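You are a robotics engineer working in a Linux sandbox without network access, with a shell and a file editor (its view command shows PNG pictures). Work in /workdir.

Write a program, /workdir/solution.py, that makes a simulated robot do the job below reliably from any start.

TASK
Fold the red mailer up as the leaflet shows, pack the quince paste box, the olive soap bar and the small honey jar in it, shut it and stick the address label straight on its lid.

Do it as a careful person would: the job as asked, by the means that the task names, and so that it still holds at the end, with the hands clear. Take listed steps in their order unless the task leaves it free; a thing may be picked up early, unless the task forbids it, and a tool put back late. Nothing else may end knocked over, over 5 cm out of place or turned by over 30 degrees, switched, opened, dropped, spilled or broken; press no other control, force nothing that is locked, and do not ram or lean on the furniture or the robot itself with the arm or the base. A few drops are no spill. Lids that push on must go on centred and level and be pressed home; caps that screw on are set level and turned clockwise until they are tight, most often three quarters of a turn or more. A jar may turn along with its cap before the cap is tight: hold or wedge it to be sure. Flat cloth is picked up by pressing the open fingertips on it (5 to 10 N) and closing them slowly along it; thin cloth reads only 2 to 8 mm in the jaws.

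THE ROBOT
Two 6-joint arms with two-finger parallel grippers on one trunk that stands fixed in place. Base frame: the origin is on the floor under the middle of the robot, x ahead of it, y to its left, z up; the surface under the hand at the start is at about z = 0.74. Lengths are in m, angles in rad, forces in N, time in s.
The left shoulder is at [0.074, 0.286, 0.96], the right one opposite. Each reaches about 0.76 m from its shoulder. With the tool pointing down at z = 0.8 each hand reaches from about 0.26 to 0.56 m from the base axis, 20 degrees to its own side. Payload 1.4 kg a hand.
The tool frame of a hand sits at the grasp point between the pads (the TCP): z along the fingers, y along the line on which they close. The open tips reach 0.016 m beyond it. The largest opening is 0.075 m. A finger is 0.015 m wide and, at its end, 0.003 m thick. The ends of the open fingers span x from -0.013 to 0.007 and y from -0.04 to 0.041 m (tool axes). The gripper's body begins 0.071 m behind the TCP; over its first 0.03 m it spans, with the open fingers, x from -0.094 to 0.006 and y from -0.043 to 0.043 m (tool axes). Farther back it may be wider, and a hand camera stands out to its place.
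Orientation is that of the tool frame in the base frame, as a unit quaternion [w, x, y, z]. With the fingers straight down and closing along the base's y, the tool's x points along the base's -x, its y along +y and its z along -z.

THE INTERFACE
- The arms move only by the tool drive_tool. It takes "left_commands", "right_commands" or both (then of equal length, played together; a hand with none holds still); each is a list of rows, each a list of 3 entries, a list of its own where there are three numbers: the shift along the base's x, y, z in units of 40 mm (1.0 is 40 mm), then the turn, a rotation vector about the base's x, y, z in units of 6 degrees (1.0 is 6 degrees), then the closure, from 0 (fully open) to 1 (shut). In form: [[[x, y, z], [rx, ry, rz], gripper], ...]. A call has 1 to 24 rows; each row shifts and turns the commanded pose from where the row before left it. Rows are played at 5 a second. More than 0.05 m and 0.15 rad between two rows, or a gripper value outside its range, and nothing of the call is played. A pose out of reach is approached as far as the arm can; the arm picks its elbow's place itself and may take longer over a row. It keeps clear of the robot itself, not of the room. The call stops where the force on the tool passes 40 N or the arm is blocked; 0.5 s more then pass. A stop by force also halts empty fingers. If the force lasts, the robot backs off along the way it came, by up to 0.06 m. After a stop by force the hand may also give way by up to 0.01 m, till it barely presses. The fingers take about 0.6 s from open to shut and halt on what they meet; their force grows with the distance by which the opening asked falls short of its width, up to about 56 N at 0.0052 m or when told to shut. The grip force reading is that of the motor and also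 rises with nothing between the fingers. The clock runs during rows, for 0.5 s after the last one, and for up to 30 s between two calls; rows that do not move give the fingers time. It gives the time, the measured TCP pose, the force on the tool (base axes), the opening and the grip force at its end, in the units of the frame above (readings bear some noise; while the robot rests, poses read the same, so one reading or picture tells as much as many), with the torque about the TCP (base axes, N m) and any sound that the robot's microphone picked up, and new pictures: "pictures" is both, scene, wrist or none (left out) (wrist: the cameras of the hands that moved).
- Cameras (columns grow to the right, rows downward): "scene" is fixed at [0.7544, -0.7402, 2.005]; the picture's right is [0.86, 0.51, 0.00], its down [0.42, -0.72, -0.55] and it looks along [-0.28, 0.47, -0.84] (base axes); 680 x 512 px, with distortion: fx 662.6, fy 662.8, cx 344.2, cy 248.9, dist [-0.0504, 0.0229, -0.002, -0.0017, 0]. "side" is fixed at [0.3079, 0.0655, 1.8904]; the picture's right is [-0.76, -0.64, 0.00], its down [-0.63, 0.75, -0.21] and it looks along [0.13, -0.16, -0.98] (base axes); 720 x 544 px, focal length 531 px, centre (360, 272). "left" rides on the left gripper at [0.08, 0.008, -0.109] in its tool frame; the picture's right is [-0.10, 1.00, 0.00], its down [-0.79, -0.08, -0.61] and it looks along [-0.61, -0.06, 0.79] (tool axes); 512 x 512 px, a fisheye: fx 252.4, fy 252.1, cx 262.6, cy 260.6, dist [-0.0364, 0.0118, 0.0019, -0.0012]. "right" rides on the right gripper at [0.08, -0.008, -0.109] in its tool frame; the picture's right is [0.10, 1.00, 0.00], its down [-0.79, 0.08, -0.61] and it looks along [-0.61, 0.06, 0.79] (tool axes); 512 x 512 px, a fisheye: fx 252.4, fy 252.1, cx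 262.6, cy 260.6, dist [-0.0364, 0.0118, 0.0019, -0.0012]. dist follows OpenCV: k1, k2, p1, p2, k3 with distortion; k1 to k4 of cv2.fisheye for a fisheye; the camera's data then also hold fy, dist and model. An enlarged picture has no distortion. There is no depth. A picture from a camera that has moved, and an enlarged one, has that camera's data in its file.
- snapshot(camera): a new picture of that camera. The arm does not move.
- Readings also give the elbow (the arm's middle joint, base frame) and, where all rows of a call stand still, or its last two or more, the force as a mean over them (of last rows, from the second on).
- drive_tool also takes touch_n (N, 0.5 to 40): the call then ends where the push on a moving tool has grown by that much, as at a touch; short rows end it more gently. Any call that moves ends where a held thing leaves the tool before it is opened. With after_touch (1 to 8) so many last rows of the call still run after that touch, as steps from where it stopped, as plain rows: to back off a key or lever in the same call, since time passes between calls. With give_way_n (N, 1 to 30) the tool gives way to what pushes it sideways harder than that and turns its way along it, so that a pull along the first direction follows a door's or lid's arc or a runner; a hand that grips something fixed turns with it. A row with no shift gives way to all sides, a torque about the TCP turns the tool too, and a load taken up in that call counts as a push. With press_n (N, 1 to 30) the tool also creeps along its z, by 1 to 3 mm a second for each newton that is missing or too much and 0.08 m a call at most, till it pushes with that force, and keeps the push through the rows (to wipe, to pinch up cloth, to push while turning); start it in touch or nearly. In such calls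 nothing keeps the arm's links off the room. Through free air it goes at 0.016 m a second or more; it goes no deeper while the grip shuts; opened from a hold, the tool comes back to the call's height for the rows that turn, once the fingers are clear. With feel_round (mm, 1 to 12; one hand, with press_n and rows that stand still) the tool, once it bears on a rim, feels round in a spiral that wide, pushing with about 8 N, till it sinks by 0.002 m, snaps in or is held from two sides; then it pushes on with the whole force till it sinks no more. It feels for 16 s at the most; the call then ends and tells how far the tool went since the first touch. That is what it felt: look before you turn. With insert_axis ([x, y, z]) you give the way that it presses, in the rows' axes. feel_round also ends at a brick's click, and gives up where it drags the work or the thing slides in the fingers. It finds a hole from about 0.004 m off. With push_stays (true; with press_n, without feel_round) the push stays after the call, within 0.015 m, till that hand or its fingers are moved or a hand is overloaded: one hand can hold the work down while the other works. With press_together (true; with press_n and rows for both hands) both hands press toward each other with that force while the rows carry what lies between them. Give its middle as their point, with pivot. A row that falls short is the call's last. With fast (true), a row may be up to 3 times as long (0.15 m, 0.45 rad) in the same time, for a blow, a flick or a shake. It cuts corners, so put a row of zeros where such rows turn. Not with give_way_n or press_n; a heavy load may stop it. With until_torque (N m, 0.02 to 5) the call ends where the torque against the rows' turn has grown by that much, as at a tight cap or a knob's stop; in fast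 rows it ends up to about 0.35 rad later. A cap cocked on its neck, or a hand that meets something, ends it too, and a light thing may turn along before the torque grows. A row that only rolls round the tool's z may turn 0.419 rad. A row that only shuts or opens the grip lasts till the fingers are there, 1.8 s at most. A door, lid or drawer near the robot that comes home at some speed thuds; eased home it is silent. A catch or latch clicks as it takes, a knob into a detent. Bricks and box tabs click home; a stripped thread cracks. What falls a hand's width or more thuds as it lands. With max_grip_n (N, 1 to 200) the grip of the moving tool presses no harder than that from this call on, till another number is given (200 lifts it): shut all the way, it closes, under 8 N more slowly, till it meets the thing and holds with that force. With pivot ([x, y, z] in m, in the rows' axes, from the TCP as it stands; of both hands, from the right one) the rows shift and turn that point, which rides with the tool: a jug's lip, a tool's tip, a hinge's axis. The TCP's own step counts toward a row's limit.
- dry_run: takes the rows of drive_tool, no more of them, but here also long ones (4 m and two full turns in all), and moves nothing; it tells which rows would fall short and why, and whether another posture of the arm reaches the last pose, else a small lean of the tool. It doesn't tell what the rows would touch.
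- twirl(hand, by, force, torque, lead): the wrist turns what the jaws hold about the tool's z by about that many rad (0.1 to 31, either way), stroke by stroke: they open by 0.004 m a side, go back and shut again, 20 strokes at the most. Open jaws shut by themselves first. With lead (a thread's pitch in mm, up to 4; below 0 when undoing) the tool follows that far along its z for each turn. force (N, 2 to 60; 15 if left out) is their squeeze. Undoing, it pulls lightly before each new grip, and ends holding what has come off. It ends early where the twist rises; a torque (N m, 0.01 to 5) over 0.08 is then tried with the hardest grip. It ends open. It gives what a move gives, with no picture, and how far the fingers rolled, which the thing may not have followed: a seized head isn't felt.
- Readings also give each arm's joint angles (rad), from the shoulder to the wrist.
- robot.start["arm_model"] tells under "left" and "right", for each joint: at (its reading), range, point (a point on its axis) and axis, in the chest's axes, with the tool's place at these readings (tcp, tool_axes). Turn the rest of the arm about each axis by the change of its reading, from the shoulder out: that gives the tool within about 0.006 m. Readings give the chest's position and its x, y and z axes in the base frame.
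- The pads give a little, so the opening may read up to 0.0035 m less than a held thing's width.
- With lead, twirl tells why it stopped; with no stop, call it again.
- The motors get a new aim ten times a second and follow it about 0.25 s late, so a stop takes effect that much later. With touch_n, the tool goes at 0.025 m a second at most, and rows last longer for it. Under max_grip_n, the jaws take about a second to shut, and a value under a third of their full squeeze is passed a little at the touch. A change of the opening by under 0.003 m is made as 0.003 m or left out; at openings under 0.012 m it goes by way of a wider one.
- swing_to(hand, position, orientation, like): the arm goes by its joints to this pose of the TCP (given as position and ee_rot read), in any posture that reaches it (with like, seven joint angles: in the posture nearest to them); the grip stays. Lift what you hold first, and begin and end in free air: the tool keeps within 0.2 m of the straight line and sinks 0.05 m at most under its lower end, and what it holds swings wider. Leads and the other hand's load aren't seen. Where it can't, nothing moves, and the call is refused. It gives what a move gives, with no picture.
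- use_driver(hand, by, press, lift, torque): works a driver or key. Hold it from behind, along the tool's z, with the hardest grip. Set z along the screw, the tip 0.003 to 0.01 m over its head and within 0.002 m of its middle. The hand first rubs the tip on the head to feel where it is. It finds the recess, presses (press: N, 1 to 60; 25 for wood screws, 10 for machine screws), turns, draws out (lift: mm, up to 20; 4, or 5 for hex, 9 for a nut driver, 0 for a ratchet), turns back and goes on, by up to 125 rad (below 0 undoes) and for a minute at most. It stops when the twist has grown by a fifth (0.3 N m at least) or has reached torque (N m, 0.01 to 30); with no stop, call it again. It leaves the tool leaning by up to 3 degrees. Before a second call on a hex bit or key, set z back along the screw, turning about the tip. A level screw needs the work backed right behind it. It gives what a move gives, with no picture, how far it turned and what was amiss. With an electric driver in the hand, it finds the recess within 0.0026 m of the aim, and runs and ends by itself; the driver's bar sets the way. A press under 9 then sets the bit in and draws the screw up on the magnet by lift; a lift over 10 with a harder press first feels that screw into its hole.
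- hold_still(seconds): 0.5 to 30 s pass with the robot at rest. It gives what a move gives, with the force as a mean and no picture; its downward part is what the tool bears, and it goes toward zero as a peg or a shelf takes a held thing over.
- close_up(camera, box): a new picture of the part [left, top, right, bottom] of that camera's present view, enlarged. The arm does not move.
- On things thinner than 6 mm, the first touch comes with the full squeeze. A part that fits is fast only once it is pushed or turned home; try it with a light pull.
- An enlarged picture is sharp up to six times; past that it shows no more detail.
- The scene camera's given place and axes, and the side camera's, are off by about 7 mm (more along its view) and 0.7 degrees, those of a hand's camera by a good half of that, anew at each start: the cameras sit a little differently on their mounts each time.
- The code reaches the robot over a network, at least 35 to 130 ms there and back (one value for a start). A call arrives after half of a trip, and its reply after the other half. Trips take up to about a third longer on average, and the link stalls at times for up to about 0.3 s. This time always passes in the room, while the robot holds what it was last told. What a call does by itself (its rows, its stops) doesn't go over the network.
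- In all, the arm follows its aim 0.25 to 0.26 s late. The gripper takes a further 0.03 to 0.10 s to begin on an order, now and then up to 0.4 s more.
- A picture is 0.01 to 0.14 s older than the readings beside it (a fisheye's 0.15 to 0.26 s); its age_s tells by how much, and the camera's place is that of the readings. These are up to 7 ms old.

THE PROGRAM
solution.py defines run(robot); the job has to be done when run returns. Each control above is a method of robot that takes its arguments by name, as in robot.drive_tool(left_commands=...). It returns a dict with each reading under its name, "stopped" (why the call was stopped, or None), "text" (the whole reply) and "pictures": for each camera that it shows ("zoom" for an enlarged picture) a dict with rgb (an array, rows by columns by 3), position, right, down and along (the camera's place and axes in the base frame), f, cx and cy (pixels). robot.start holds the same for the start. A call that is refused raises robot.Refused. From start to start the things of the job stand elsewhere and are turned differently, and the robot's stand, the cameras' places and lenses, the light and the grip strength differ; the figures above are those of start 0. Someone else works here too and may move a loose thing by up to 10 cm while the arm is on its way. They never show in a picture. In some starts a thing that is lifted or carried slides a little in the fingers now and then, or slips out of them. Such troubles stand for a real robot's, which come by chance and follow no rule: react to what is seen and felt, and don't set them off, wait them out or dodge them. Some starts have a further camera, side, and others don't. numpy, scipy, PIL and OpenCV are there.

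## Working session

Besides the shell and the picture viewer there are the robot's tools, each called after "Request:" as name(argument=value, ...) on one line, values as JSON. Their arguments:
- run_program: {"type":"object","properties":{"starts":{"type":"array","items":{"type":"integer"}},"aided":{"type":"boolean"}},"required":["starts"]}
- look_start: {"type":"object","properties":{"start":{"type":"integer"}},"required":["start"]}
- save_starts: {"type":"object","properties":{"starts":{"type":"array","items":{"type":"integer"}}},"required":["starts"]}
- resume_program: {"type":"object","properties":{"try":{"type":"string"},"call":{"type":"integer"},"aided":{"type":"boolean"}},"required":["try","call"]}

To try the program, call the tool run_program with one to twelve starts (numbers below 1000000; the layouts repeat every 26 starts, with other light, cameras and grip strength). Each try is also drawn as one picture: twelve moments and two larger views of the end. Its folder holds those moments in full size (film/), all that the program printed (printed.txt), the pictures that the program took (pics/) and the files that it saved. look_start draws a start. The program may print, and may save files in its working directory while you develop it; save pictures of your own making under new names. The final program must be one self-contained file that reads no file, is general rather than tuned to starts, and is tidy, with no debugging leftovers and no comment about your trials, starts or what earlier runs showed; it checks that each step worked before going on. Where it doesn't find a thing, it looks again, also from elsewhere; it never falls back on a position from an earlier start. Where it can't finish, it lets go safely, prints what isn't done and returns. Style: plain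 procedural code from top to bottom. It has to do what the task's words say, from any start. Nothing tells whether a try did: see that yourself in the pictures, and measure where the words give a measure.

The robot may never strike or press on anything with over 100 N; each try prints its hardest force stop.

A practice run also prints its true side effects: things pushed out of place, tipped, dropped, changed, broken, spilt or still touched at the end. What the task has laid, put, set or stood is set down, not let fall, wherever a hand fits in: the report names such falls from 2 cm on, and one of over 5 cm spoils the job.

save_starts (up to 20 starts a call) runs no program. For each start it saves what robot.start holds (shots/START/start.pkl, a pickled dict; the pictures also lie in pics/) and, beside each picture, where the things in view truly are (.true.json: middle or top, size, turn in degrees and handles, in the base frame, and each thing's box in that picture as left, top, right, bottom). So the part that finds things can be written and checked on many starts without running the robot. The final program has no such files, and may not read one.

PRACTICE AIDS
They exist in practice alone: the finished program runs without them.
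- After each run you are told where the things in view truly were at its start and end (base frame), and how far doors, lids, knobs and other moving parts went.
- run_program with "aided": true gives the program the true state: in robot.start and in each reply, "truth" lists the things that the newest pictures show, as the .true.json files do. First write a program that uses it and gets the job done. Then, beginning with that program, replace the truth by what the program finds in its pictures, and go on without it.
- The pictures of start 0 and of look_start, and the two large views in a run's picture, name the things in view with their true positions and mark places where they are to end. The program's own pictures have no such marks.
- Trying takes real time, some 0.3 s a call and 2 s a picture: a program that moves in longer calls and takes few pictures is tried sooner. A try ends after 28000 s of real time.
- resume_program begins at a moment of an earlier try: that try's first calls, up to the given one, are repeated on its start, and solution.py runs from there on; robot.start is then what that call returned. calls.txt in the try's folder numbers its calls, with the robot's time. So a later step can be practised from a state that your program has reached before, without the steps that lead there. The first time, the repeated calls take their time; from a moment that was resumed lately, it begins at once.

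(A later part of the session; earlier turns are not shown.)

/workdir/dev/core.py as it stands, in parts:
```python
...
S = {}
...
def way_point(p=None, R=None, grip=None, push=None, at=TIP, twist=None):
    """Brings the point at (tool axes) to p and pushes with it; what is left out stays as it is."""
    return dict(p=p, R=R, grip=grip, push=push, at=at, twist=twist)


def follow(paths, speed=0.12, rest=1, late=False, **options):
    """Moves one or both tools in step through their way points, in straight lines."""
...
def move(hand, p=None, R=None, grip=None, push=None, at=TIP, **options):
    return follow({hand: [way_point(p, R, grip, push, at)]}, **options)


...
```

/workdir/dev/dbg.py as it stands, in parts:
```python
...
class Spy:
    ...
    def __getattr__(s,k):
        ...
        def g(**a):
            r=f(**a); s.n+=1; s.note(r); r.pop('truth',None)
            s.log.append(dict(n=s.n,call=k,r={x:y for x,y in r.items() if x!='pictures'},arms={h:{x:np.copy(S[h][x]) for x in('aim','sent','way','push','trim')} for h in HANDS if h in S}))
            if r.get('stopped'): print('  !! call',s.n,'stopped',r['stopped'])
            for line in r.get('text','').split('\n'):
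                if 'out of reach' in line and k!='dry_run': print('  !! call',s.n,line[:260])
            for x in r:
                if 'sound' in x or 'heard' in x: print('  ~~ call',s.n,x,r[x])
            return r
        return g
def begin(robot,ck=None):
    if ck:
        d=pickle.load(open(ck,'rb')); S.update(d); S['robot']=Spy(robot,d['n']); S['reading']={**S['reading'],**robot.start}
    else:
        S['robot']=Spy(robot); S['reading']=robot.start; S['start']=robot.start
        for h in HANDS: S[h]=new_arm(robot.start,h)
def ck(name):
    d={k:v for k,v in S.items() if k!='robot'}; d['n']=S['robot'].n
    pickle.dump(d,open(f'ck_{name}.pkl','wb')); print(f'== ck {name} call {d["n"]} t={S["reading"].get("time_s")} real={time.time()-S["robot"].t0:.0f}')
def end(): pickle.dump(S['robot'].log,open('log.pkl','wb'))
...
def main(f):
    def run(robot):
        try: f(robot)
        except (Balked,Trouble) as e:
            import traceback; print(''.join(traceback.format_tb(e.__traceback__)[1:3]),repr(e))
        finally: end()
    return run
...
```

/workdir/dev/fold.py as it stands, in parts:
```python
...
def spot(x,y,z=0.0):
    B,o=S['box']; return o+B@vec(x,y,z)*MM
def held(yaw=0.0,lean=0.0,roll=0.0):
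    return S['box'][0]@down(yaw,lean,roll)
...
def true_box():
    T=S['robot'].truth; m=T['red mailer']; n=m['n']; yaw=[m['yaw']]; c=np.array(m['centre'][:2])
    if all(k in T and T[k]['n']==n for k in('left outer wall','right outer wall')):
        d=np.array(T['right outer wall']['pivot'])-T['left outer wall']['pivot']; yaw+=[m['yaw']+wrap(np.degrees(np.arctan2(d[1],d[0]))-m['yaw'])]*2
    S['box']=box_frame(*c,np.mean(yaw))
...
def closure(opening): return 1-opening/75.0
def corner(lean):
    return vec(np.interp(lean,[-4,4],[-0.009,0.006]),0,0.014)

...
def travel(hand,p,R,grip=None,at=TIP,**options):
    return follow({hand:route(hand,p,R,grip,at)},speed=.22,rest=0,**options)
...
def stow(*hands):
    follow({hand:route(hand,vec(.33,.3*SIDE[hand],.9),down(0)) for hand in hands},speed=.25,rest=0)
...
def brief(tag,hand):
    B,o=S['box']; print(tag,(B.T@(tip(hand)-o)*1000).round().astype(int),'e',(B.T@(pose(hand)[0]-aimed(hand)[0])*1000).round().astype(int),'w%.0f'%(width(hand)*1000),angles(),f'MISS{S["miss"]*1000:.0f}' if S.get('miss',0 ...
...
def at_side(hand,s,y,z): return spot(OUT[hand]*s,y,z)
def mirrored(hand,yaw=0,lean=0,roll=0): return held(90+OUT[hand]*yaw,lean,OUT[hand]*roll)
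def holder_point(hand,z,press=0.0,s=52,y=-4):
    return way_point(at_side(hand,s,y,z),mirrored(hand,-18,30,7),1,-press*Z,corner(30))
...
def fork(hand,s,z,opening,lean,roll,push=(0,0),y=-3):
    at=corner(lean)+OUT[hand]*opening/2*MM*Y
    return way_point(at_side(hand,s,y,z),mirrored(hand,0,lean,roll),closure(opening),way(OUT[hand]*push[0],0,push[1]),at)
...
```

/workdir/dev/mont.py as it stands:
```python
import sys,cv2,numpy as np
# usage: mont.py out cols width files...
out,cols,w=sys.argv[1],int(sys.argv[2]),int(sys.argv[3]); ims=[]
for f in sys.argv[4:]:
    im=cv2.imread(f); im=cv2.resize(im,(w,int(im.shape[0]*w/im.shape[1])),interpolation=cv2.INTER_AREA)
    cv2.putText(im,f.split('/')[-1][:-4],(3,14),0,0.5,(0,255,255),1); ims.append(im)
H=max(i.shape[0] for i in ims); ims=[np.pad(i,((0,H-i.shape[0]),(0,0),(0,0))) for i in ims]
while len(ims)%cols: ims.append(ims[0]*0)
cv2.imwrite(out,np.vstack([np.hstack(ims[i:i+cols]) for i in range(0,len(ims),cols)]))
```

Request:
resume_program(try="050_start6", call=124, aided=true)

```text
start 6: the program ran to its end; ended at 369 s after 47 calls; force stops 0; side effects: fp box is still touched; fp box right side is still touched; fp box right inner is still touched; picture: runs/051_start6/film.png
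truly, at the start (base frame, m): red mailer middle [0.38, -0.051, 0.741], turned -84.0 degrees; quince paste box middle [0.555, 0.309, 0.749], turned 170.0 degrees; red mailer inside top [0.384, -0.051, 0.743], turned -84.0 degrees; olive soap bar middle [0.338, 0.341, 0.749], turned 68.0 degrees; small honey jar middle [0.404, -0.472, 0.759], turned -104.0 degrees; address label middle [0.532, -0.446, 0.815], turned -114.0 degrees; red mailer left front ear middle [0.276, 0.062, 0.741], turned to -0.0 degrees (shut 90.0, open 0.0); red mailer right inner wall middle [0.4, -0.249, 0.741], turned to 0.0 degrees (shut 90.0, open 0.0); red mailer right wall top middle [0.397, -0.215, 0.741], turned to 0.0 degrees (shut 90.0, open 0.0); red mailer right outer wall middle [0.393, -0.18, 0.741], turned to 0.0 degrees (shut 90.0, open 0.0); red mailer right front ear middle [0.301, -0.182, 0.741], turned to -0.0 degrees (shut 90.0, open 0.0); red mailer left outer wall middle [0.367, 0.078, 0.741], turned to 0.0 degrees (shut 90.0, open 0.0); red mailer left wall top middle [0.363, 0.113, 0.741], turned to 0.0 degrees (shut 90.0, open 0.0); red mailer left inner wall middle [0.36, 0.147, 0.741], turned to 0.0 degrees (shut 90.0, open 0.0); red mailer front wall middle [0.288, -0.06, 0.741], turned to 0.0 degrees (shut 90.0, open 0.0); red mailer right back ear middle [0.484, -0.163, 0.741], turned to 0.0 degrees (shut 90.0, open 0.0)
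truly, at the end (base frame, m): red mailer middle [0.47, 0.022, 0.741], turned -91.0 degrees; quince paste box middle [0.555, 0.309, 0.749], turned 170.0 degrees; red mailer inside top [0.474, 0.022, 0.743], turned -91.0 degrees; olive soap bar middle [0.338, 0.341, 0.749], turned 68.0 degrees; small honey jar middle [0.404, -0.472, 0.759], turned -104.0 degrees; address label middle [0.532, -0.446, 0.815], turned -114.0 degrees; red mailer right wall top middle [0.468, -0.075, 0.806], turned to 72.2 degrees (shut 90.0, open 0.0); red mailer right inner wall middle [0.468, -0.057, 0.779], turned to 81.5 degrees (shut 90.0, open 0.0); red mailer right outer wall middle [0.468, -0.077, 0.773], turned to 88.8 degrees (shut 90.0, open 0.0); red mailer right back ear middle [0.503, -0.074, 0.773], turned to 89.4 degrees (shut 90.0, open 0.0); red mailer right front ear middle [0.431, -0.073, 0.775], turned to 89.4 degrees (shut 90.0, open 0.0); red mailer left front ear middle [0.434, 0.116, 0.775], turned to 92.3 degrees (shut 90.0, open 0.0); red mailer left back ear middle [0.507, 0.119, 0.773], turned to 82.8 degrees (shut 90.0, open 0.0); red mailer left outer wall middle [0.473, 0.152, 0.742], turned to 0.0 degrees (shut 90.0, open 0.0); red mailer front wall middle [0.405, 0.023, 0.773], turned to 83.6 degrees (shut 90.0, open 0.0); red mailer back wall middle [0.533, 0.02, 0.773], turned to 87.6 degrees (shut 90.0, open 0.0)
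truly, parts that move: red mailer left front ear turns from 90 (shut) to 0 (open) degrees: -0 at the start, -78 to 164.4 on the way, 92.3 at the end; red mailer right inner wall turns from 90 (shut) to 0 (open) degrees: 0 at the start, 0 to 92.9 on the way, 81.5 at the end; red mailer right wall top turns from 90 (shut) to 0 (open) degrees: 0 at the start, 0 to 81.3 on the way, 72.2 at the end; red mailer right outer wall turns from 90 (shut) to 0 (open) degrees: 0 at the start, -0.1 to 90.5 on the way, 88.8 at the end; red mailer right front ear turns from 90 (shut) to 0 (open) degrees: -0 at the start, -78 to 167.6 on the way, 89.4 at the end; red mailer left outer wall turns from 90 (shut) to 0 (open) degrees: 0 at the start, -0.1 to 0.7 on the way, 0 at the end; red mailer left wall top turns from 90 (shut) to 0 (open) degrees: 0 at the start, 0 to 9.1 on the way, 0.1 at the end; red mailer left inner wall turns from 90 (shut) to 0 (open) degrees: 0 at the start, 0 to 32.7 on the way, 13.1 at the end
w0 F=83 B=80 lf=92 rf=95 lb=83 rb=148 box[470, 22, 741] y-91 t0 
rel [201   6  92] e [ 1  5 -3] w0 F=83 B=80 lf=92 lb=83 rb=83 RI=15 box[470, 22, 741] y-91 t0 
ear [96 27 29] e [ 1 -4 -4] w4 F=83 B=80 lf=92 rf=95 lb=83 rb=88 RI=15 box[470, 22, 741] y-91 t0 
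seated [95 21 20] e [ 0 -4  1] w4 F=83 B=90 lf=92 rf=95 lb=83 rb=92 RI=15 box[470, 22, 741] y-91 t0 
open [94 20 13] e [-1 -5 -6] w45 F=88 B=90 lf=92 rf=115 lb=83 rb=83 RI=15 box[470, 22, 741] y-91 t0 
ear [ 97 -35  29] e [ 2 -3 -4] w4 F=77 B=90 lf=92 rf=88 lb=83 rb=83 box[470, 21, 741] y-91 t0 
seated [ 95 -29  23] e [ 0 -4  4] w4 F=86 B=90 lf=92 rf=90 lb=83 rb=83 box[470, 21, 741] y-91 t0 
open [ 97 -24  13] e [ 2  1 -6] w45 F=81 B=90 lf=92 rf=90 lb=83 rb=83 RI=15 box[470, 21, 741] y-91 t0 
== ck f call 153 t=333.6 real=126
lift [119   4 112] e [-7  0  5] w0 F=81 B=88 lf=92 rf=90 lb=83 RO=67 RT=9 RI=27 box[470, 21, 741] y-91 t0 
curl [-3. -3. -4.] [144   1  79] e [-3 -3 -4] w64 F=81 B=88 lf=92 rf=90 lb=83 rb=88 RO=70 RT=6 RI=23 box[470, 21, 741] y-91 t0 
curl [ 1. -2. -7.] [109   1  75] e [ 0 -5 -9] w64 F=81 lf=92 rf=90 lb=83 rb=89 RO=88 RT=6 RI=22 box[470, 21, 741] y-91 t0 
curl [ 2. -2. -5.] [86  1 69] e [  2  -7 -13] w64 F=81 B=88 lf=92 rf=90 lb=83 rb=90 RO=90 RT=20 RI=36 box[470, 21, 741] y-91 t0 
curl [3. 1. 1.] [82  5 67] e [  4  -5 -10] w61 F=81 B=88 lf=92 rf=90 lb=83 rb=90 RO=90 RT=32 RI=39 box[470, 21, 741] y-91 t0 
curl [-0.  1.  3.] [77  5 59] e [ 2 -4 -7] w55 F=81 B=88 lf=92 rf=92 lb=83 rb=90 RO=90 RT=50 RI=42 box[470, 21, 741] y-91 t0 
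curl [-3.  1.  5.] [77  5 51] e [-1 -3 -4] w44 F=82 B=88 lf=92 rf=93 lb=83 rb=90 RO=90 RT=68 RI=46 box[470, 21, 741] y-91 t0 
curl [-4.  1. 11.] [82  5 47] e [-4 -3  6] w30 F=83 B=88 lf=92 rf=94 lb=83 rb=90 RO=90 RT=79 RI=55 box[470, 21, 741] y-91 t0 
curl [-7.  0.  8.] [85  5 39] e [-10  -3  11] w20 F=83 B=88 lf=92 rf=92 lb=83 rb=90 RO=90 RT=81 RI=77 box[470, 22, 741] y-91 t0 
== ck g call 165 t=354.4 real=158
pinch [89  8 39] e [-7  4  8] w15 F=84 B=88 lf=92 rf=92 lb=83 rb=90 RO=90 RT=80 RI=87 box[470, 22, 741] y-91 t0 
full [88  7 39] e [-7  3  8] w15 F=84 B=88 lf=92 rf=92 lb=83 rb=90 RO=90 RT=80 RI=87 box[470, 22, 741] y-91 t0 
down [93  4 36] e [2 0 0] w15 F=84 B=88 lf=92 rf=92 lb=83 rb=90 RO=90 RT=79 RI=89 box[470, 22, 741] y-91 t0 
light [92  4 36] e [1 0 0] w15 F=84 B=88 lf=92 rf=92 lb=83 rb=90 RO=90 RT=78 RI=89 box[470, 22, 741] y-91 t0 
open [88  9 39] e [-3  4  6] w25 F=84 B=88 lf=92 rf=89 lb=83 rb=89 RO=89 RT=72 RI=82 box[470, 22, 741] y-91 t0
```

```bash
cd /workdir; cat > solution.py <<'E'
import sys
sys.path.insert(0,'/workdir/dev')
from fold import *
@main
def run(robot):
    begin(robot,'/workdir/runs/051_start6/ck_g.pkl'); true_box()
    hand='right'
    follow({hand:[fork(hand,76,36,28,25,6,(0,0))]},speed=.05,rest=1); brief('wide',hand)
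    follow({hand:[fork(hand,76,15,28,25,4,(0,-3))]},speed=.05,rest=2); brief('low',hand)
    follow({hand:[fork(hand,84,15,18,25,2,(0,0))]},speed=.05,rest=2); brief('mid',hand)
    follow({hand:[fork(hand,90,15,10,25,0,(0,0))]},speed=.05,rest=3); brief('pinch',hand)
    move(hand,grip=1,rest=4); brief('full',hand)
    follow({hand:[way_point(grip=closure(25))]},rest=4,pictures='wrist'); brief('open',hand)
    print([k for k in S['reading']])
E
```

```text
(no output)
```

Request:
resume_program(try="051_start6", call=165, aided=true)

```text
start 6: the program ran to its end; ended at 366 s after 7 calls; force stops 0; side effects: fp box is still touched; picture: runs/052_start6/film.png
truly, at the start (base frame, m): red mailer middle [0.38, -0.051, 0.741], turned -84.0 degrees; quince paste box middle [0.555, 0.309, 0.749], turned 170.0 degrees; red mailer inside top [0.384, -0.051, 0.743], turned -84.0 degrees; olive soap bar middle [0.338, 0.341, 0.749], turned 68.0 degrees; small honey jar middle [0.404, -0.472, 0.759], turned -104.0 degrees; address label middle [0.532, -0.446, 0.815], turned -114.0 degrees; red mailer left front ear middle [0.276, 0.062, 0.741], turned to -0.0 degrees (shut 90.0, open 0.0); red mailer right inner wall middle [0.4, -0.249, 0.741], turned to 0.0 degrees (shut 90.0, open 0.0); red mailer right wall top middle [0.397, -0.215, 0.741], turned to 0.0 degrees (shut 90.0, open 0.0); red mailer right outer wall middle [0.393, -0.18, 0.741], turned to 0.0 degrees (shut 90.0, open 0.0); red mailer right front ear middle [0.301, -0.182, 0.741], turned to -0.0 degrees (shut 90.0, open 0.0); red mailer left outer wall middle [0.367, 0.078, 0.741], turned to 0.0 degrees (shut 90.0, open 0.0); red mailer left wall top middle [0.363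, 0.113, 0.741], turned to 0.0 degrees (shut 90.0, open 0.0); red mailer left inner wall middle [0.36, 0.147, 0.741], turned to 0.0 degrees (shut 90.0, open 0.0); red mailer front wall middle [0.288, -0.06, 0.741], turned to 0.0 degrees (shut 90.0, open 0.0); red mailer right back ear middle [0.484, -0.163, 0.741], turned to 0.0 degrees (shut 90.0, open 0.0)
truly, at the end (base frame, m): red mailer middle [0.47, 0.022, 0.741], turned -91.0 degrees; quince paste box middle [0.555, 0.309, 0.749], turned 170.0 degrees; red mailer inside top [0.474, 0.022, 0.743], turned -91.0 degrees; olive soap bar middle [0.338, 0.341, 0.749], turned 68.0 degrees; small honey jar middle [0.404, -0.472, 0.759], turned -104.0 degrees; address label middle [0.532, -0.446, 0.815], turned -114.0 degrees; red mailer right outer wall middle [0.468, -0.077, 0.773], turned to 89.9 degrees (shut 90.0, open 0.0); red mailer right inner wall middle [0.468, -0.069, 0.776], turned to 109.3 degrees (shut 90.0, open 0.0); red mailer right front ear middle [0.431, -0.073, 0.774], turned to 89.6 degrees (shut 90.0, open 0.0); red mailer right wall top middle [0.468, -0.073, 0.806], turned to 69.3 degrees (shut 90.0, open 0.0); red mailer right back ear middle [0.503, -0.074, 0.773], turned to 89.6 degrees (shut 90.0, open 0.0); red mailer left front ear middle [0.435, 0.116, 0.774], turned to 92.3 degrees (shut 90.0, open 0.0); red mailer left back ear middle [0.507, 0.119, 0.773], turned to 82.7 degrees (shut 90.0, open 0.0); red mailer left outer wall middle [0.473, 0.152, 0.742], turned to 0.0 degrees (shut 90.0, open 0.0); red mailer front wall middle [0.405, 0.023, 0.773], turned to 84.2 degrees (shut 90.0, open 0.0); red mailer back wall middle [0.533, 0.021, 0.773], turned to 87.6 degrees (shut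 90.0, open 0.0)
truly, parts that move: red mailer left front ear turns from 90 (shut) to 0 (open) degrees: -0 at the start, -43.7 to 164.4 on the way, 92.3 at the end; red mailer right inner wall turns from 90 (shut) to 0 (open) degrees: 0 at the start, 0 to 109.3 on the way, 109.3 at the end; red mailer right wall top turns from 90 (shut) to 0 (open) degrees: 0 at the start, 0 to 87.8 on the way, 69.3 at the end; red mailer right outer wall turns from 90 (shut) to 0 (open) degrees: 0 at the start, 0 to 90.4 on the way, 89.9 at the end; red mailer right front ear turns from 90 (shut) to 0 (open) degrees: -0 at the start, -43.8 to 167.6 on the way, 89.6 at the end; red mailer left outer wall turns from 90 (shut) to 0 (open) degrees: 0 at the start, 0 to 0 on the way, 0 at the end; red mailer left wall top turns from 90 (shut) to 0 (open) degrees: 0 at the start, 0 to 0.1 on the way, 0.1 at the end; red mailer left inner wall turns from 90 (shut) to 0 (open) degrees: 0 at the start, 0 to 13.1 on the way, 13.1 at the end
wide [88  8 40] e [-3  3  2] w26 F=84 B=88 lf=92 rf=89 lb=83 rb=89 RO=88 RT=80 RI=70 box[470, 22, 741] y-91 t0 
low [88  2 12] e [-3 -2 -5] w29 F=84 B=88 lf=92 rf=89 lb=83 rb=89 RO=89 RT=88 RI=73 box[470, 22, 741] y-91 t0 
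mid [90  4 13] e [-3  0 -5] w19 F=84 B=88 lf=92 rf=89 lb=83 rb=90 RO=89 RT=78 RI=91 box[470, 22, 741] y-91 t0 
  !! call 169 stopped stopped in row 3 (right hand): the held thing left the tool; the commanded pose is now the measured one
pinch [95  4 14] e [ 0  0 -5] w9 F=84 B=88 lf=92 rf=90 lb=83 rb=90 RO=90 RT=71 RI=109 box[470, 22, 741] y-91 t0 
full [94  3 13] e [-1 -1 -5] w8 F=84 B=88 lf=92 rf=90 lb=83 rb=90 RO=90 RT=71 RI=109 box[470, 22, 741] y-91 t0 
open [95  4 14] e [ 0  0 -4] w25 F=84 B=88 lf=92 rf=90 lb=83 rb=90 RO=90 RT=69 RI=109 box[470, 22, 741] y-91 t0 
['stopped', 'text', 'time_s', 'left_position', 'left_ee_rot', 'left_ft_force', 'left_mean force', 'left_torque', 'left_gripper_width', 'left_grasp_force', 'left_joint angles', 'left_elbow', 'right_position', 'right_ee_rot', 'right_ft_force', 'right_mean force', 'right_torque', 'right_gripper_width', 'right_grasp_force', 'right_joint angles', 'right_elbow', "right joints allow a turn about the tool's z of", 'chest position', 'chest axes', 'pictures']
```

```bash
cd /workdir; python3 - <<'E'
import pickle
for e in pickle.load(open('runs/052_start6/log.pkl','rb')):
    t=e['r']['text']; print(e['n'],[l for l in t.split('\n') if not l.startswith(('left','right','chest','time'))][:4])
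E
python3 -c "
import cv2,glob
im=cv2.imread(glob.glob('runs/052_start6/pics/*right.png')[0])
c=im[20:330,170:430]
cv2.imwrite('pics/z1.png',cv2.resize(c,None,fx=3,fy=3,interpolation=cv2.INTER_CUBIC))"
```

```text
166 []
167 []
168 []
169 ['stopped in row 3 (right hand): the held thing left the tool; the commanded pose is now the measured one']
170 []
171 []
172 []
```

View /workdir/pics/z1.png

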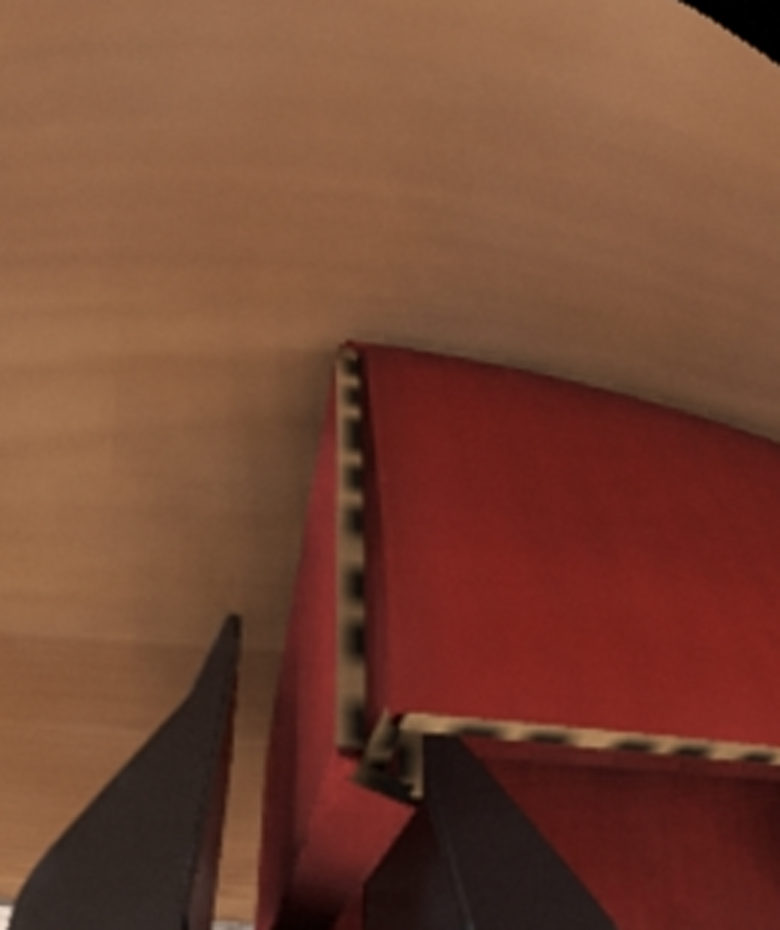

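```bash
cd /workdir; python3 - <<'E'
s=open('dev/dbg.py').read()
s=s.replace("""            for x in r:
                if 'sound' in x or 'heard' in x: print('  ~~ call',s.n,x,r[x])""","""            for line in r.get('text','').split('\\n'):
                if k in('drive_tool','hold_still') and not line.startswith(('left','right','chest','time','stopped')) and line.strip(): print('  ~~ call',s.n,line[:150])""")
s=s.replace("""def begin(robot,ck=None):
    if ck:
        d=pickle.load(open(ck,'rb')); S.update(d); S['robot']=Spy(robot,d['n']); S['reading']={**S['reading'],**robot.start}""",
"""def begin(robot,ck=None,n=None):
    if ck:
        d=pickle.load(open(ck,'rb')); S.update(d); S['robot']=Spy(robot,n or d['n']); S['reading']={**S['reading'],**robot.start}""")
s=s.replace("        finally: end()","        finally: end(); ck('z')")
open('dev/dbg.py','w').write(s)
E
cat > solution.py <<'E'
import sys
sys.path.insert(0,'/workdir/dev')
from fold import *
@main
def run(robot):
    begin(robot,'/workdir/runs/051_start6/ck_g.pkl'); true_box()
    hand='right'
    follow({hand:[fork(hand,76,36,28,25,6,(0,0))]},speed=.05,rest=1)
    follow({hand:[fork(hand,76,15,28,25,4,(0,-3))]},speed=.05,rest=2)
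    follow({hand:[fork(hand,84,15,18,25,2,(0,0))]},speed=.05,rest=2)
    follow({hand:[fork(hand,90,15,10,25,0,(0,0))]},speed=.05,rest=3); brief('pinch',hand)
    follow({hand:[way_point(grip=closure(30))]},rest=2); brief('open',hand)
    R=mirrored(hand,0,25,0); P=lambda z,push=0,g=None: way_point(at_side(hand,95,0,z),R,g,-push*Z,corner(25))
    follow({hand:[P(20),P(85)]},speed=.1,rest=0); follow({hand:[P(80,0,1)]},rest=3); brief('over',hand); ck('h')
    for f in(0,5,10,15,20,28):
        follow({hand:[P(67,f)]},speed=.05,rest=3); brief(f'press {f}',hand)
    follow({hand:[P(67),P(90)]},speed=.1,rest=3,pictures='wrist'); brief('off',hand)
E
```

```text
(no output)
```

Request:
resume_program(try="051_start6", call=165, aided=true)

```text
start 6: the program ran to its end; ended at 377 s after 14 calls; force stops 0; side effects: fp box is still touched; picture: runs/053_start6/film.png
truly, at the start (base frame, m): red mailer middle [0.38, -0.051, 0.741], turned -84.0 degrees; quince paste box middle [0.555, 0.309, 0.749], turned 170.0 degrees; red mailer inside top [0.384, -0.051, 0.743], turned -84.0 degrees; olive soap bar middle [0.338, 0.341, 0.749], turned 68.0 degrees; small honey jar middle [0.404, -0.472, 0.759], turned -104.0 degrees; address label middle [0.532, -0.446, 0.815], turned -114.0 degrees; red mailer left front ear middle [0.276, 0.062, 0.741], turned to -0.0 degrees (shut 90.0, open 0.0); red mailer right inner wall middle [0.4, -0.249, 0.741], turned to 0.0 degrees (shut 90.0, open 0.0); red mailer right wall top middle [0.397, -0.215, 0.741], turned to 0.0 degrees (shut 90.0, open 0.0); red mailer right outer wall middle [0.393, -0.18, 0.741], turned to 0.0 degrees (shut 90.0, open 0.0); red mailer right front ear middle [0.301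, -0.182, 0.741], turned to -0.0 degrees (shut 90.0, open 0.0); red mailer left outer wall middle [0.367, 0.078, 0.741], turned to 0.0 degrees (shut 90.0, open 0.0); red mailer left wall top middle [0.363, 0.113, 0.741], turned to 0.0 degrees (shut 90.0, open 0.0); red mailer left inner wall middle [0.36, 0.147, 0.741], turned to 0.0 degrees (shut 90.0, open 0.0); red mailer front wall middle [0.288, -0.06, 0.741], turned to 0.0 degrees (shut 90.0, open 0.0); red mailer right back ear middle [0.484, -0.163, 0.741], turned to 0.0 degrees (shut 90.0, open 0.0)
truly, at the end (base frame, m): red mailer middle [0.47, 0.022, 0.741], turned -91.0 degrees; quince paste box middle [0.555, 0.309, 0.749], turned 170.0 degrees; red mailer inside top [0.474, 0.022, 0.743], turned -91.0 degrees; olive soap bar middle [0.338, 0.341, 0.749], turned 68.0 degrees; small honey jar middle [0.404, -0.472, 0.759], turned -104.0 degrees; address label middle [0.532, -0.446, 0.815], turned -114.0 degrees; red mailer right wall top middle [0.468, -0.073, 0.806], turned to 69.5 degrees (shut 90.0, open 0.0); red mailer left front ear middle [0.435, 0.116, 0.774], turned to 92.3 degrees (shut 90.0, open 0.0); red mailer left back ear middle [0.507, 0.119, 0.773], turned to 82.7 degrees (shut 90.0, open 0.0); red mailer right inner wall middle [0.468, -0.069, 0.776], turned to 108.8 degrees (shut 90.0, open 0.0); red mailer right outer wall middle [0.468, -0.077, 0.773], turned to 89.8 degrees (shut 90.0, open 0.0); red mailer right front ear middle [0.431, -0.073, 0.774], turned to 89.6 degrees (shut 90.0, open 0.0); red mailer left outer wall middle [0.473, 0.152, 0.742], turned to 0.0 degrees (shut 90.0, open 0.0); red mailer front wall middle [0.405, 0.023, 0.773], turned to 84.0 degrees (shut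 90.0, open 0.0); red mailer right back ear middle [0.503, -0.074, 0.773], turned to 89.6 degrees (shut 90.0, open 0.0); red mailer right lid wing middle [0.541, -0.09, 0.865], turned to 0.1 degrees (shut 90.0, open 0.0)
truly, parts that move: red mailer left front ear turns from 90 (shut) to 0 (open) degrees: -0 at the start, -0 to 92.3 on the way, 92.3 at the end; red mailer right inner wall turns from 90 (shut) to 0 (open) degrees: 0 at the start, 0 to 109.1 on the way, 108.8 at the end; red mailer right wall top turns from 90 (shut) to 0 (open) degrees: 0 at the start, 0 to 82.7 on the way, 69.5 at the end; red mailer right outer wall turns from 90 (shut) to 0 (open) degrees: 0 at the start, 0 to 90.4 on the way, 89.8 at the end; red mailer right front ear turns from 90 (shut) to 0 (open) degrees: -0 at the start, -0 to 92.5 on the way, 89.6 at the end; red mailer left outer wall turns from 90 (shut) to 0 (open) degrees: 0 at the start, 0 to 0 on the way, 0 at the end; red mailer left wall top turns from 90 (shut) to 0 (open) degrees: 0 at the start, 0 to 0.1 on the way, 0.1 at the end; red mailer left inner wall turns from 90 (shut) to 0 (open) degrees: 0 at the start, 0 to 0 on the way, 0 at the end
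pinch [94  4 14] e [-1  0 -4] w11 F=84 B=88 lf=92 rf=90 lb=83 RO=90 RT=69 RI=109 box[470, 22, 741] y-91 t0 
open [96  3 15] e [ 1 -1 -3] w30 F=84 B=88 lf=92 rf=90 lb=83 RO=90 RT=69 RI=109 box[470, 22, 741] y-91 t0 
over [96  6 82] e [ 0 -1 -2] w0 F=84 B=88 lf=92 rf=90 lb=83 RO=90 RT=69 RI=109 box[470, 22, 741] y-91 t0 
== ck h call 172 t=365.4 real=19
press 0 [95  5 71] e [ 0 -2  1] w0 F=84 B=88 lf=92 rf=90 lb=83 RO=90 RT=69 RI=109 box[470, 22, 741] y-91 t0 
press 5 [96  5 71] e [ 1 -2  0] w0 F=84 B=88 lf=92 rf=90 lb=83 RO=90 RT=70 RI=109 box[470, 22, 741] y-91 t0 
press 10 [96  4 70] e [ 1 -3  0] w0 F=84 B=88 lf=92 rf=90 lb=83 RO=90 RT=70 RI=109 box[470, 22, 741] y-91 t0 
press 15 [96  3 69] e [ 1 -4 -1] w0 F=84 B=88 lf=92 rf=90 lb=83 RO=90 RT=70 RI=109 box[470, 22, 741] y-91 t0 
press 20 [98  1 68] e [ 2 -6 -3] w0 F=84 B=88 lf=92 rf=90 lb=83 RO=90 RT=70 RI=109 box[470, 22, 741] y-91 t0 
press 28 [100  -2  62] e [ 5 -9 -8] w0 F=84 B=88 lf=92 rf=90 lb=83 RO=90 RT=70 RI=109 box[470, 22, 741] y-91 t0 
off [95  6 89] e [ 0 -1 -4] w0 F=84 B=88 lf=92 rf=90 lb=83 RO=90 RT=70 RI=109 box[470, 22, 741] y-91 t0 
== ck z call 179 t=376.8 real=37
```

```bash
cd /workdir; python3 - <<'E'
import pickle,glob,collections,re
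keys=collections.Counter()
for f in sorted(glob.glob('runs/*/log.pkl')):
    for e in pickle.load(open(f,'rb')):
        for k in e['r']: keys[k]+=1
        t=e['r'].get('text','')
        for l in t.split('\n'):
            if re.search('sound|click|hear|thud|micro',l): print(f,e['n'],l[:200])
print(keys)
print(pickle.load(open('runs/053_start6/log.pkl','rb'))[3]['r']['text'])
E
tail -5 runs/053_start6/calls.txt
```

```text
Counter({'stopped': 1417, 'time_s': 1406, 'left_position': 1406, 'left_ee_rot': 1406, 'left_ft_force': 1406, 'left_torque': 1406, 'left_gripper_width': 1406, 'left_grasp_force': 1406, 'left_joint angles': 1406, 'left_elbow': 1406, 'right_position': 1406, 'right_ee_rot': 1406, 'right_ft_force': 1406, 'right_torque': 1406, 'right_gripper_width': 1406, 'right_grasp_force': 1406, 'right_joint angles': 1406, 'right_elbow': 1406, 'chest position': 1406, 'chest axes': 1406, 'text': 1379, "right joints allow a turn about the tool's z of": 882, "left joints allow a turn about the tool's z of": 560, 'left_mean force': 255, 'right_mean force': 255, 'truth': 217, 'stops so far': 65, 'pictures': 38, 'left hand out of reach, approached as far as the arm can': 9, 'right hand out of reach, approached as far as the arm can': 6, 'the right forearm leant on something, up to 5 N': 5, 'taken': 3, '8.25 times; it has an f, cx and cy of its own': 2, 'right hand would fall short': 2, 'stopped in row 3 (right hand)': 2, 'the left forearm leant on something, up to 8 N': 2, 'stopped in row 9 (right hand)': 2, '2.14 times; it has an f, cx and cy of its own': 1, '2.25 times; it has an f, cx and cy of its own': 1, 'every row is in reach': 1, '13.48 times; it has an f, cx and cy of its own': 1, 'stopped in row 4 (right hand)': 1, 'stopped in row 5 (left hand)': 1, 'stopped in row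 17 (left hand)': 1, 'stopped in row 15 (left hand)': 1, 'the right forearm leant on something, up to 4 N': 1, 'the right forearm leant on something, up to 13 N': 1, 'stopped in row 16 (left hand)': 1, 'stopped in row 3 (left hand)': 1, 'stopped in row 6 (right hand)': 1, 'the right forearm leant on something, up to 10 N': 1, 'stopped in row 9 (left hand)': 1})
time_s: 360.9
left_position: [0.4522, 0.0648, 0.761]
left_ee_rot: [0.279, -0.133, 0.951, -0.022]
left_ft_force: [-2.8, 0.9, 24.9]
left_mean force: [-2.74, 0.19, 24.05]
left_torque: [0.07, 0.13, 0.02]
left_gripper_width: 0.0
left_grasp_force: 41.0
left_joint angles: [0.593, 0.702, 0.0, 1.855, 0.119, 1.904, 0.794]
left_elbow: [0.2177, 0.193, 1.1621]
right_position: [0.4646, -0.0769, 0.7643]
right_ee_rot: [0.191, -0.01, 0.981, -0.019]
right_ft_force: [-6.4, -5.6, 0.2]
right_mean force: [-6.91, -5.9, 0.33]
right_torque: [0.23, 0.0, -0.07]
right_gripper_width: 0.0106
right_grasp_force: 4.1
right_joint angles: [0.541, 0.81, 0.0, 1.573, 0.44, 1.794, 0.483]
right_elbow: [0.2412, -0.191, 1.1419]
right joints allow a turn about the tool's z of: [1.396, -1.047]
chest position: [-0.0002, 0.0, 0.9601]
chest axes: [[1.0, 0.0, 0.0003], [0.0, 1.0, 0.0001], [-0.0003, -0.0001, 1.0]]
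175 369.8 s drive_tool
176 371.2 s drive_tool
177 372.6 s drive_tool
178 374.2 s drive_tool
179 376.8 s drive_tool
```

```bash
cd /workdir; cat > solution.py <<'E'
import sys
sys.path.insert(0,'/workdir/dev')
from fold import *
@main
def run(robot):
    begin(robot,'/workdir/runs/053_start6/ck_z.pkl'); true_box()
    stow('right')
    follow({'left':[holder_point('left',5),holder_point('left',40,y=-8),holder_point('left',100,y=-15)]},speed=.15,rest=0)
    R=held(0,20,0)
    travel('left',spot(10,-15,100),R,0); move('left',spot(45,-5,45),rest=2,pictures='wrist'); brief('look','left')
    S['robot'].close_up(camera='left',box=[156,150,356,350])
E
```

```text
(no output)
```

Request:
resume_program(try="053_start6", call=179, aided=true)

```text
start 6: the program ran to its end; ended at 387 s after 5 calls; force stops 0; side effects: fp box flap is still touched; picture: runs/054_start6/film.png
truly, at the start (base frame, m): red mailer middle [0.38, -0.051, 0.741], turned -84.0 degrees; quince paste box middle [0.555, 0.309, 0.749], turned 170.0 degrees; red mailer inside top [0.384, -0.051, 0.743], turned -84.0 degrees; olive soap bar middle [0.338, 0.341, 0.749], turned 68.0 degrees; small honey jar middle [0.404, -0.472, 0.759], turned -104.0 degrees; address label middle [0.532, -0.446, 0.815], turned -114.0 degrees; red mailer left front ear middle [0.276, 0.062, 0.741], turned to -0.0 degrees (shut 90.0, open 0.0); red mailer right inner wall middle [0.4, -0.249, 0.741], turned to 0.0 degrees (shut 90.0, open 0.0); red mailer right wall top middle [0.397, -0.215, 0.741], turned to 0.0 degrees (shut 90.0, open 0.0); red mailer right outer wall middle [0.393, -0.18, 0.741], turned to 0.0 degrees (shut 90.0, open 0.0); red mailer right front ear middle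 [0.301, -0.182, 0.741], turned to -0.0 degrees (shut 90.0, open 0.0); red mailer left outer wall middle [0.367, 0.078, 0.741], turned to 0.0 degrees (shut 90.0, open 0.0); red mailer left wall top middle [0.363, 0.113, 0.741], turned to 0.0 degrees (shut 90.0, open 0.0); red mailer left inner wall middle [0.36, 0.147, 0.741], turned to 0.0 degrees (shut 90.0, open 0.0); red mailer front wall middle [0.288, -0.06, 0.741], turned to 0.0 degrees (shut 90.0, open 0.0); red mailer right back ear middle [0.484, -0.163, 0.741], turned to 0.0 degrees (shut 90.0, open 0.0)
truly, at the end (base frame, m): red mailer middle [0.47, 0.022, 0.741], turned -91.0 degrees; quince paste box middle [0.555, 0.309, 0.749], turned 170.0 degrees; red mailer inside top [0.474, 0.022, 0.743], turned -91.0 degrees; olive soap bar middle [0.338, 0.341, 0.749], turned 68.0 degrees; small honey jar middle [0.404, -0.472, 0.759], turned -104.0 degrees; address label middle [0.532, -0.446, 0.815], turned -114.0 degrees; red mailer right front ear middle [0.431, -0.074, 0.774], turned to 87.7 degrees (shut 90.0, open 0.0); red mailer right inner wall middle [0.468, -0.086, 0.807], turned to 64.9 degrees (shut 90.0, open 0.0); red mailer front wall middle [0.405, 0.023, 0.773], turned to 84.0 degrees (shut 90.0, open 0.0); red mailer right back ear middle [0.504, -0.077, 0.774], turned to 83.8 degrees (shut 90.0, open 0.0); red mailer back wall middle [0.534, 0.02, 0.773], turned to 86.0 degrees (shut 90.0, open 0.0); red mailer right outer wall middle [0.468, -0.096, 0.766], turned to 51.4 degrees (shut 90.0, open 0.0); red mailer right wall top middle [0.467, -0.115, 0.794], turned to 45.1 degrees (shut 90.0, open 0.0); red mailer lid middle [0.547, 0.02, 0.863], turned to -6.9 degrees (shut 90.0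, open 0.0); red mailer right lid wing middle [0.545, -0.09, 0.864], turned to 0.1 degrees (shut 90.0, open 0.0); red mailer left front ear middle [0.435, 0.116, 0.774], turned to 92.3 degrees (shut 90.0, open 0.0)
truly, parts that move: red mailer left front ear turns from 90 (shut) to 0 (open) degrees: -0 at the start, -0 to 92.3 on the way, 92.3 at the end; red mailer right inner wall turns from 90 (shut) to 0 (open) degrees: 0 at the start, 0 to 109.1 on the way, 64.9 at the end; red mailer right wall top turns from 90 (shut) to 0 (open) degrees: 0 at the start, 0 to 82.7 on the way, 45.1 at the end; red mailer right outer wall turns from 90 (shut) to 0 (open) degrees: 0 at the start, 0 to 90.4 on the way, 51.4 at the end; red mailer right front ear turns from 90 (shut) to 0 (open) degrees: -0 at the start, -0 to 92.5 on the way, 87.7 at the end; red mailer left outer wall turns from 90 (shut) to 0 (open) degrees: 0 at the start, 0 to 0 on the way, 0 at the end; red mailer left wall top turns from 90 (shut) to 0 (open) degrees: 0 at the start, 0 to 0.1 on the way, 0.1 at the end; red mailer left inner wall turns from 90 (shut) to 0 (open) degrees: 0 at the start, 0 to 13 on the way, 13 at the end
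look [45 -6 45] e [ 0 -1  0] w75 F=84 B=86 lf=92 rf=88 rb=84 RO=51 RT=45 RI=65 lid=-7 box[470, 22, 741] y-91 t0 
== ck z call 184 t=386.9 real=13
```

```bash
cd /workdir; ls runs/054_start6/pics; python3 dev/mont.py pics/m.png 2 600 runs/054_start6/pics/*.png
```

```text
228_right.json
228_right.png
232_left.json
232_left.png
233_zoom.json
233_zoom.png
```

View /workdir/pics/m.png

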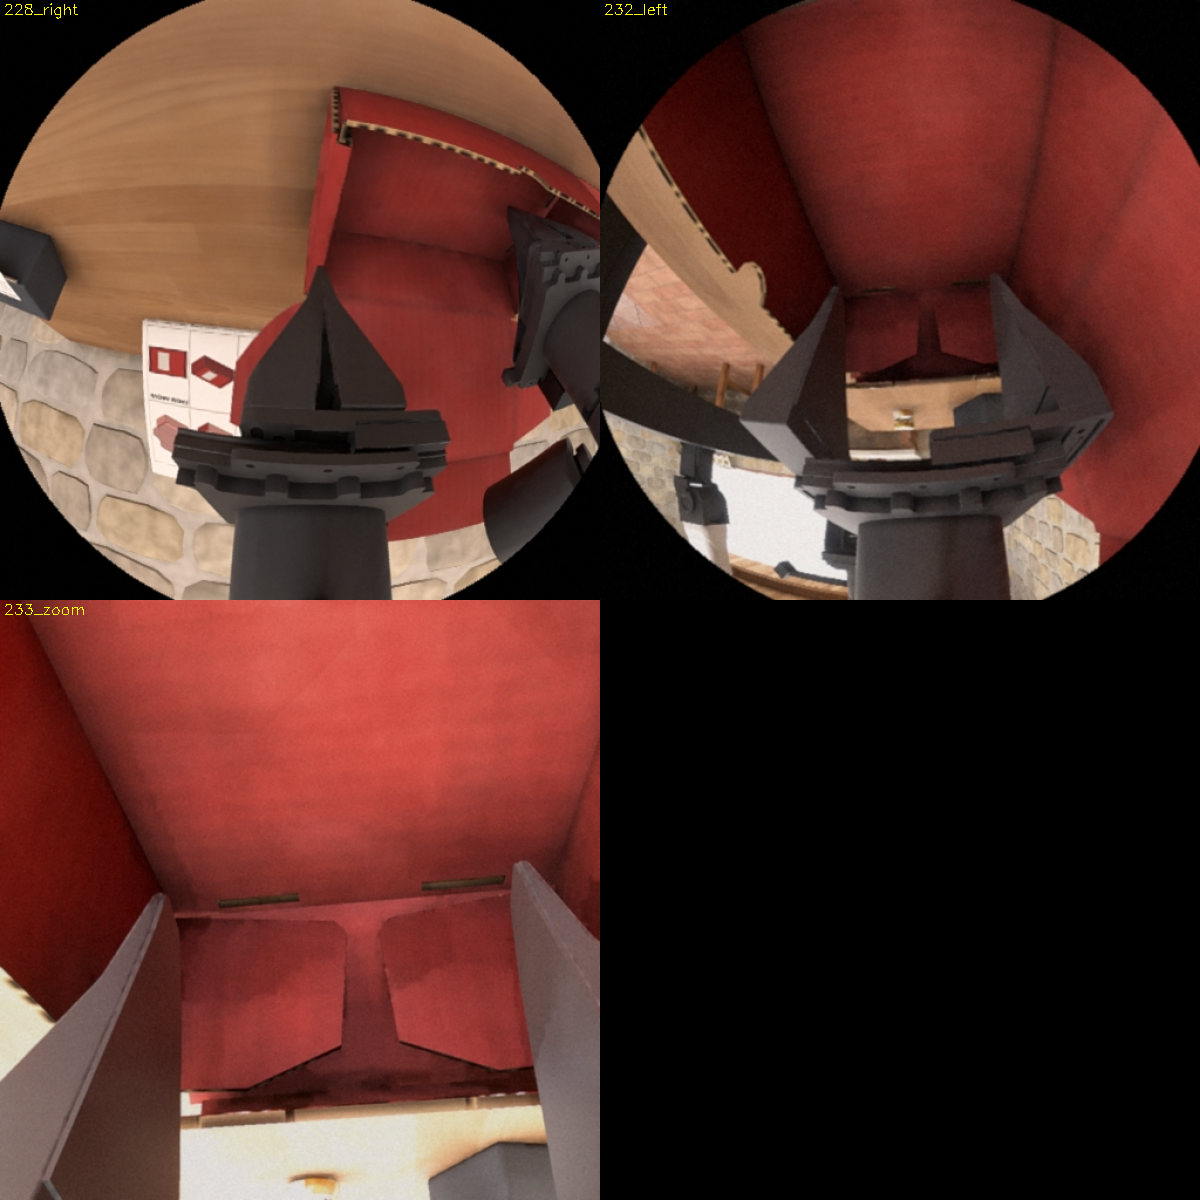

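```bash
cd /workdir; cat > solution.py <<'E'
import sys
sys.path.insert(0,'/workdir/dev')
from fold import *
@main
def run(robot):
    begin(robot,'/workdir/runs/051_start6/ck_g.pkl'); true_box()
    hand='right'
    follow({hand:[fork(hand,76,36,28,25,6,(0,0)),fork(hand,76,24,28,25,4,(0,-2))]},speed=.05,rest=1); brief('low',hand)
    follow({hand:[fork(hand,84,24,18,25,2,(0,0)),fork(hand,90,24,9,25,0,(0,0))]},speed=.05,rest=1)
    move(hand,grip=1,rest=4); brief('full',hand); ck('h')
    for n,f in((16,0),(10,0),(10,8),(10,14),(7,14)):
        follow({hand:[way_point(push=-f*Z)]},rest=4,max_grip_n=n); brief(f'{n} {f}',hand)
    follow({hand:[way_point(push=0*Z)]},rest=1,max_grip_n=200)
    follow({hand:[way_point(grip=closure(25))]},rest=4); brief('open',hand)
E
```

```text
(no output)
```

Request:
resume_program(try="051_start6", call=165, aided=true)

```text
start 6: the program ran to its end; ended at 371 s after 10 calls; force stops 0; side effects: fp box is still touched; picture: runs/055_start6/film.png
truly, at the start (base frame, m): red mailer middle [0.38, -0.051, 0.741], turned -84.0 degrees; quince paste box middle [0.555, 0.309, 0.749], turned 170.0 degrees; red mailer inside top [0.384, -0.051, 0.743], turned -84.0 degrees; olive soap bar middle [0.338, 0.341, 0.749], turned 68.0 degrees; small honey jar middle [0.404, -0.472, 0.759], turned -104.0 degrees; address label middle [0.532, -0.446, 0.815], turned -114.0 degrees; red mailer left front ear middle [0.276, 0.062, 0.741], turned to -0.0 degrees (shut 90.0, open 0.0); red mailer right inner wall middle [0.4, -0.249, 0.741], turned to 0.0 degrees (shut 90.0, open 0.0); red mailer right wall top middle [0.397, -0.215, 0.741], turned to 0.0 degrees (shut 90.0, open 0.0); red mailer right outer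 wall middle [0.393, -0.18, 0.741], turned to 0.0 degrees (shut 90.0, open 0.0); red mailer right front ear middle [0.301, -0.182, 0.741], turned to -0.0 degrees (shut 90.0, open 0.0); red mailer left outer wall middle [0.367, 0.078, 0.741], turned to 0.0 degrees (shut 90.0, open 0.0); red mailer left wall top middle [0.363, 0.113, 0.741], turned to 0.0 degrees (shut 90.0, open 0.0); red mailer left inner wall middle [0.36, 0.147, 0.741], turned to 0.0 degrees (shut 90.0, open 0.0); red mailer front wall middle [0.288, -0.06, 0.741], turned to 0.0 degrees (shut 90.0, open 0.0); red mailer right back ear middle [0.484, -0.163, 0.741], turned to 0.0 degrees (shut 90.0, open 0.0)
truly, at the end (base frame, m): red mailer middle [0.47, 0.022, 0.741], turned -91.0 degrees; quince paste box middle [0.555, 0.309, 0.749], turned 170.0 degrees; red mailer inside top [0.474, 0.021, 0.743], turned -91.0 degrees; olive soap bar middle [0.338, 0.341, 0.749], turned 68.0 degrees; small honey jar middle [0.404, -0.472, 0.759], turned -104.0 degrees; address label middle [0.532, -0.446, 0.815], turned -114.0 degrees; red mailer right outer wall middle [0.468, -0.077, 0.773], turned to 89.6 degrees (shut 90.0, open 0.0); red mailer right inner wall middle [0.468, -0.07, 0.775], turned to 101.0 degrees (shut 90.0, open 0.0); red mailer right front ear middle [0.431, -0.073, 0.774], turned to 89.5 degrees (shut 90.0, open 0.0); red mailer right wall top middle [0.468, -0.074, 0.805], turned to 78.2 degrees (shut 90.0, open 0.0); red mailer right back ear middle [0.504, -0.074, 0.773], turned to 89.5 degrees (shut 90.0, open 0.0); red mailer left front ear middle [0.435, 0.116, 0.774], turned to 92.3 degrees (shut 90.0, open 0.0); red mailer left back ear middle [0.508, 0.119, 0.773], turned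 to 82.8 degrees (shut 90.0, open 0.0); red mailer left outer wall middle [0.473, 0.152, 0.741], turned to 0.0 degrees (shut 90.0, open 0.0); red mailer front wall middle [0.405, 0.023, 0.773], turned to 83.9 degrees (shut 90.0, open 0.0); red mailer back wall middle [0.533, 0.02, 0.773], turned to 87.0 degrees (shut 90.0, open 0.0)
truly, parts that move: red mailer left front ear turns from 90 (shut) to 0 (open) degrees: -0 at the start, -0 to 92.3 on the way, 92.3 at the end; red mailer right inner wall turns from 90 (shut) to 0 (open) degrees: 0 at the start, 0 to 110.1 on the way, 101 at the end; red mailer right wall top turns from 90 (shut) to 0 (open) degrees: 0 at the start, 0 to 84.8 on the way, 78.2 at the end; red mailer right outer wall turns from 90 (shut) to 0 (open) degrees: 0 at the start, 0 to 90.4 on the way, 89.6 at the end; red mailer right front ear turns from 90 (shut) to 0 (open) degrees: -0 at the start, -0 to 92.5 on the way, 89.5 at the end; red mailer left outer wall turns from 90 (shut) to 0 (open) degrees: 0 at the start, 0 to 0 on the way, 0 at the end; red mailer left wall top turns from 90 (shut) to 0 (open) degrees: 0 at the start, 0 to 0.1 on the way, 0.1 at the end; red mailer left inner wall turns from 90 (shut) to 0 (open) degrees: 0 at the start, 0 to 0 on the way, 0 at the end
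low [87  5 27] e [-4  1  0] w29 F=84 B=88 lf=92 rf=89 lb=83 RO=89 RT=85 RI=71 box[470, 22, 741] y-91 t0 
full [94  6 27] e [0 1 0] w8 F=84 B=87 lf=92 rf=90 lb=83 RO=90 RT=70 RI=110 box[470, 22, 741] y-91 t0 
== ck h call 168 t=359.5 real=12
16 0 [94  5 27] e [ 0  1 -1] w9 F=84 B=87 lf=92 rf=90 lb=83 RO=90 RT=70 RI=110 box[470, 22, 741] y-91 t0 
10 0 [95  5 27] e [ 0  1 -1] w9 F=84 B=87 lf=92 rf=90 lb=83 RO=90 RT=70 RI=110 box[470, 22, 741] y-91 t0 
10 8 [96  4 26] e [ 1  0 -1] w9 F=84 B=87 lf=92 rf=90 lb=83 RO=90 RT=70 RI=110 box[470, 22, 741] y-91 t0 
10 14 [96  2 25] e [ 1 -2 -3] w9 F=84 B=87 lf=92 rf=90 lb=83 RO=90 RT=74 RI=106 box[470, 22, 741] y-91 t0 
7 14 [96  1 16] e [  1  -3 -11] w10 F=84 B=87 lf=92 rf=90 lb=83 RO=90 RT=79 RI=101 box[470, 22, 741] y-91 t0 
open [96  3 17] e [  1  -1 -11] w25 F=84 B=87 lf=92 rf=90 lb=83 RO=90 RT=78 RI=101 box[470, 22, 741] y-91 t0 
== ck z call 175 t=370.9 real=36
```

```bash
cd /workdir; cat > solution.py <<'E'
import sys
sys.path.insert(0,'/workdir/dev')
from fold import *
@main
def run(robot):
    begin(robot,'/workdir/runs/055_start6/ck_z.pkl'); true_box()
    hand='right'
    R=mirrored(hand,0,25,0); P=lambda z,push=0,g=None: way_point(at_side(hand,93,0,z),R,g,-push*Z,corner(25))
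    follow({hand:[P(20),P(85)]},speed=.1,rest=0); follow({hand:[P(80,0,1)]},rest=3); brief('over',hand); ck('h')
    for f in(0,5,10,15,20,28):
        follow({hand:[P(67,f)]},speed=.05,rest=3); brief(f'press {f}',hand)
    follow({hand:[P(67),P(90)]},speed=.1,rest=3); brief('off',hand)
    follow({'left':[holder_point('left',5),holder_point('left',40,y=-8)]},speed=.15,rest=10); brief('free',hand)
E
```

```text
(no output)
```

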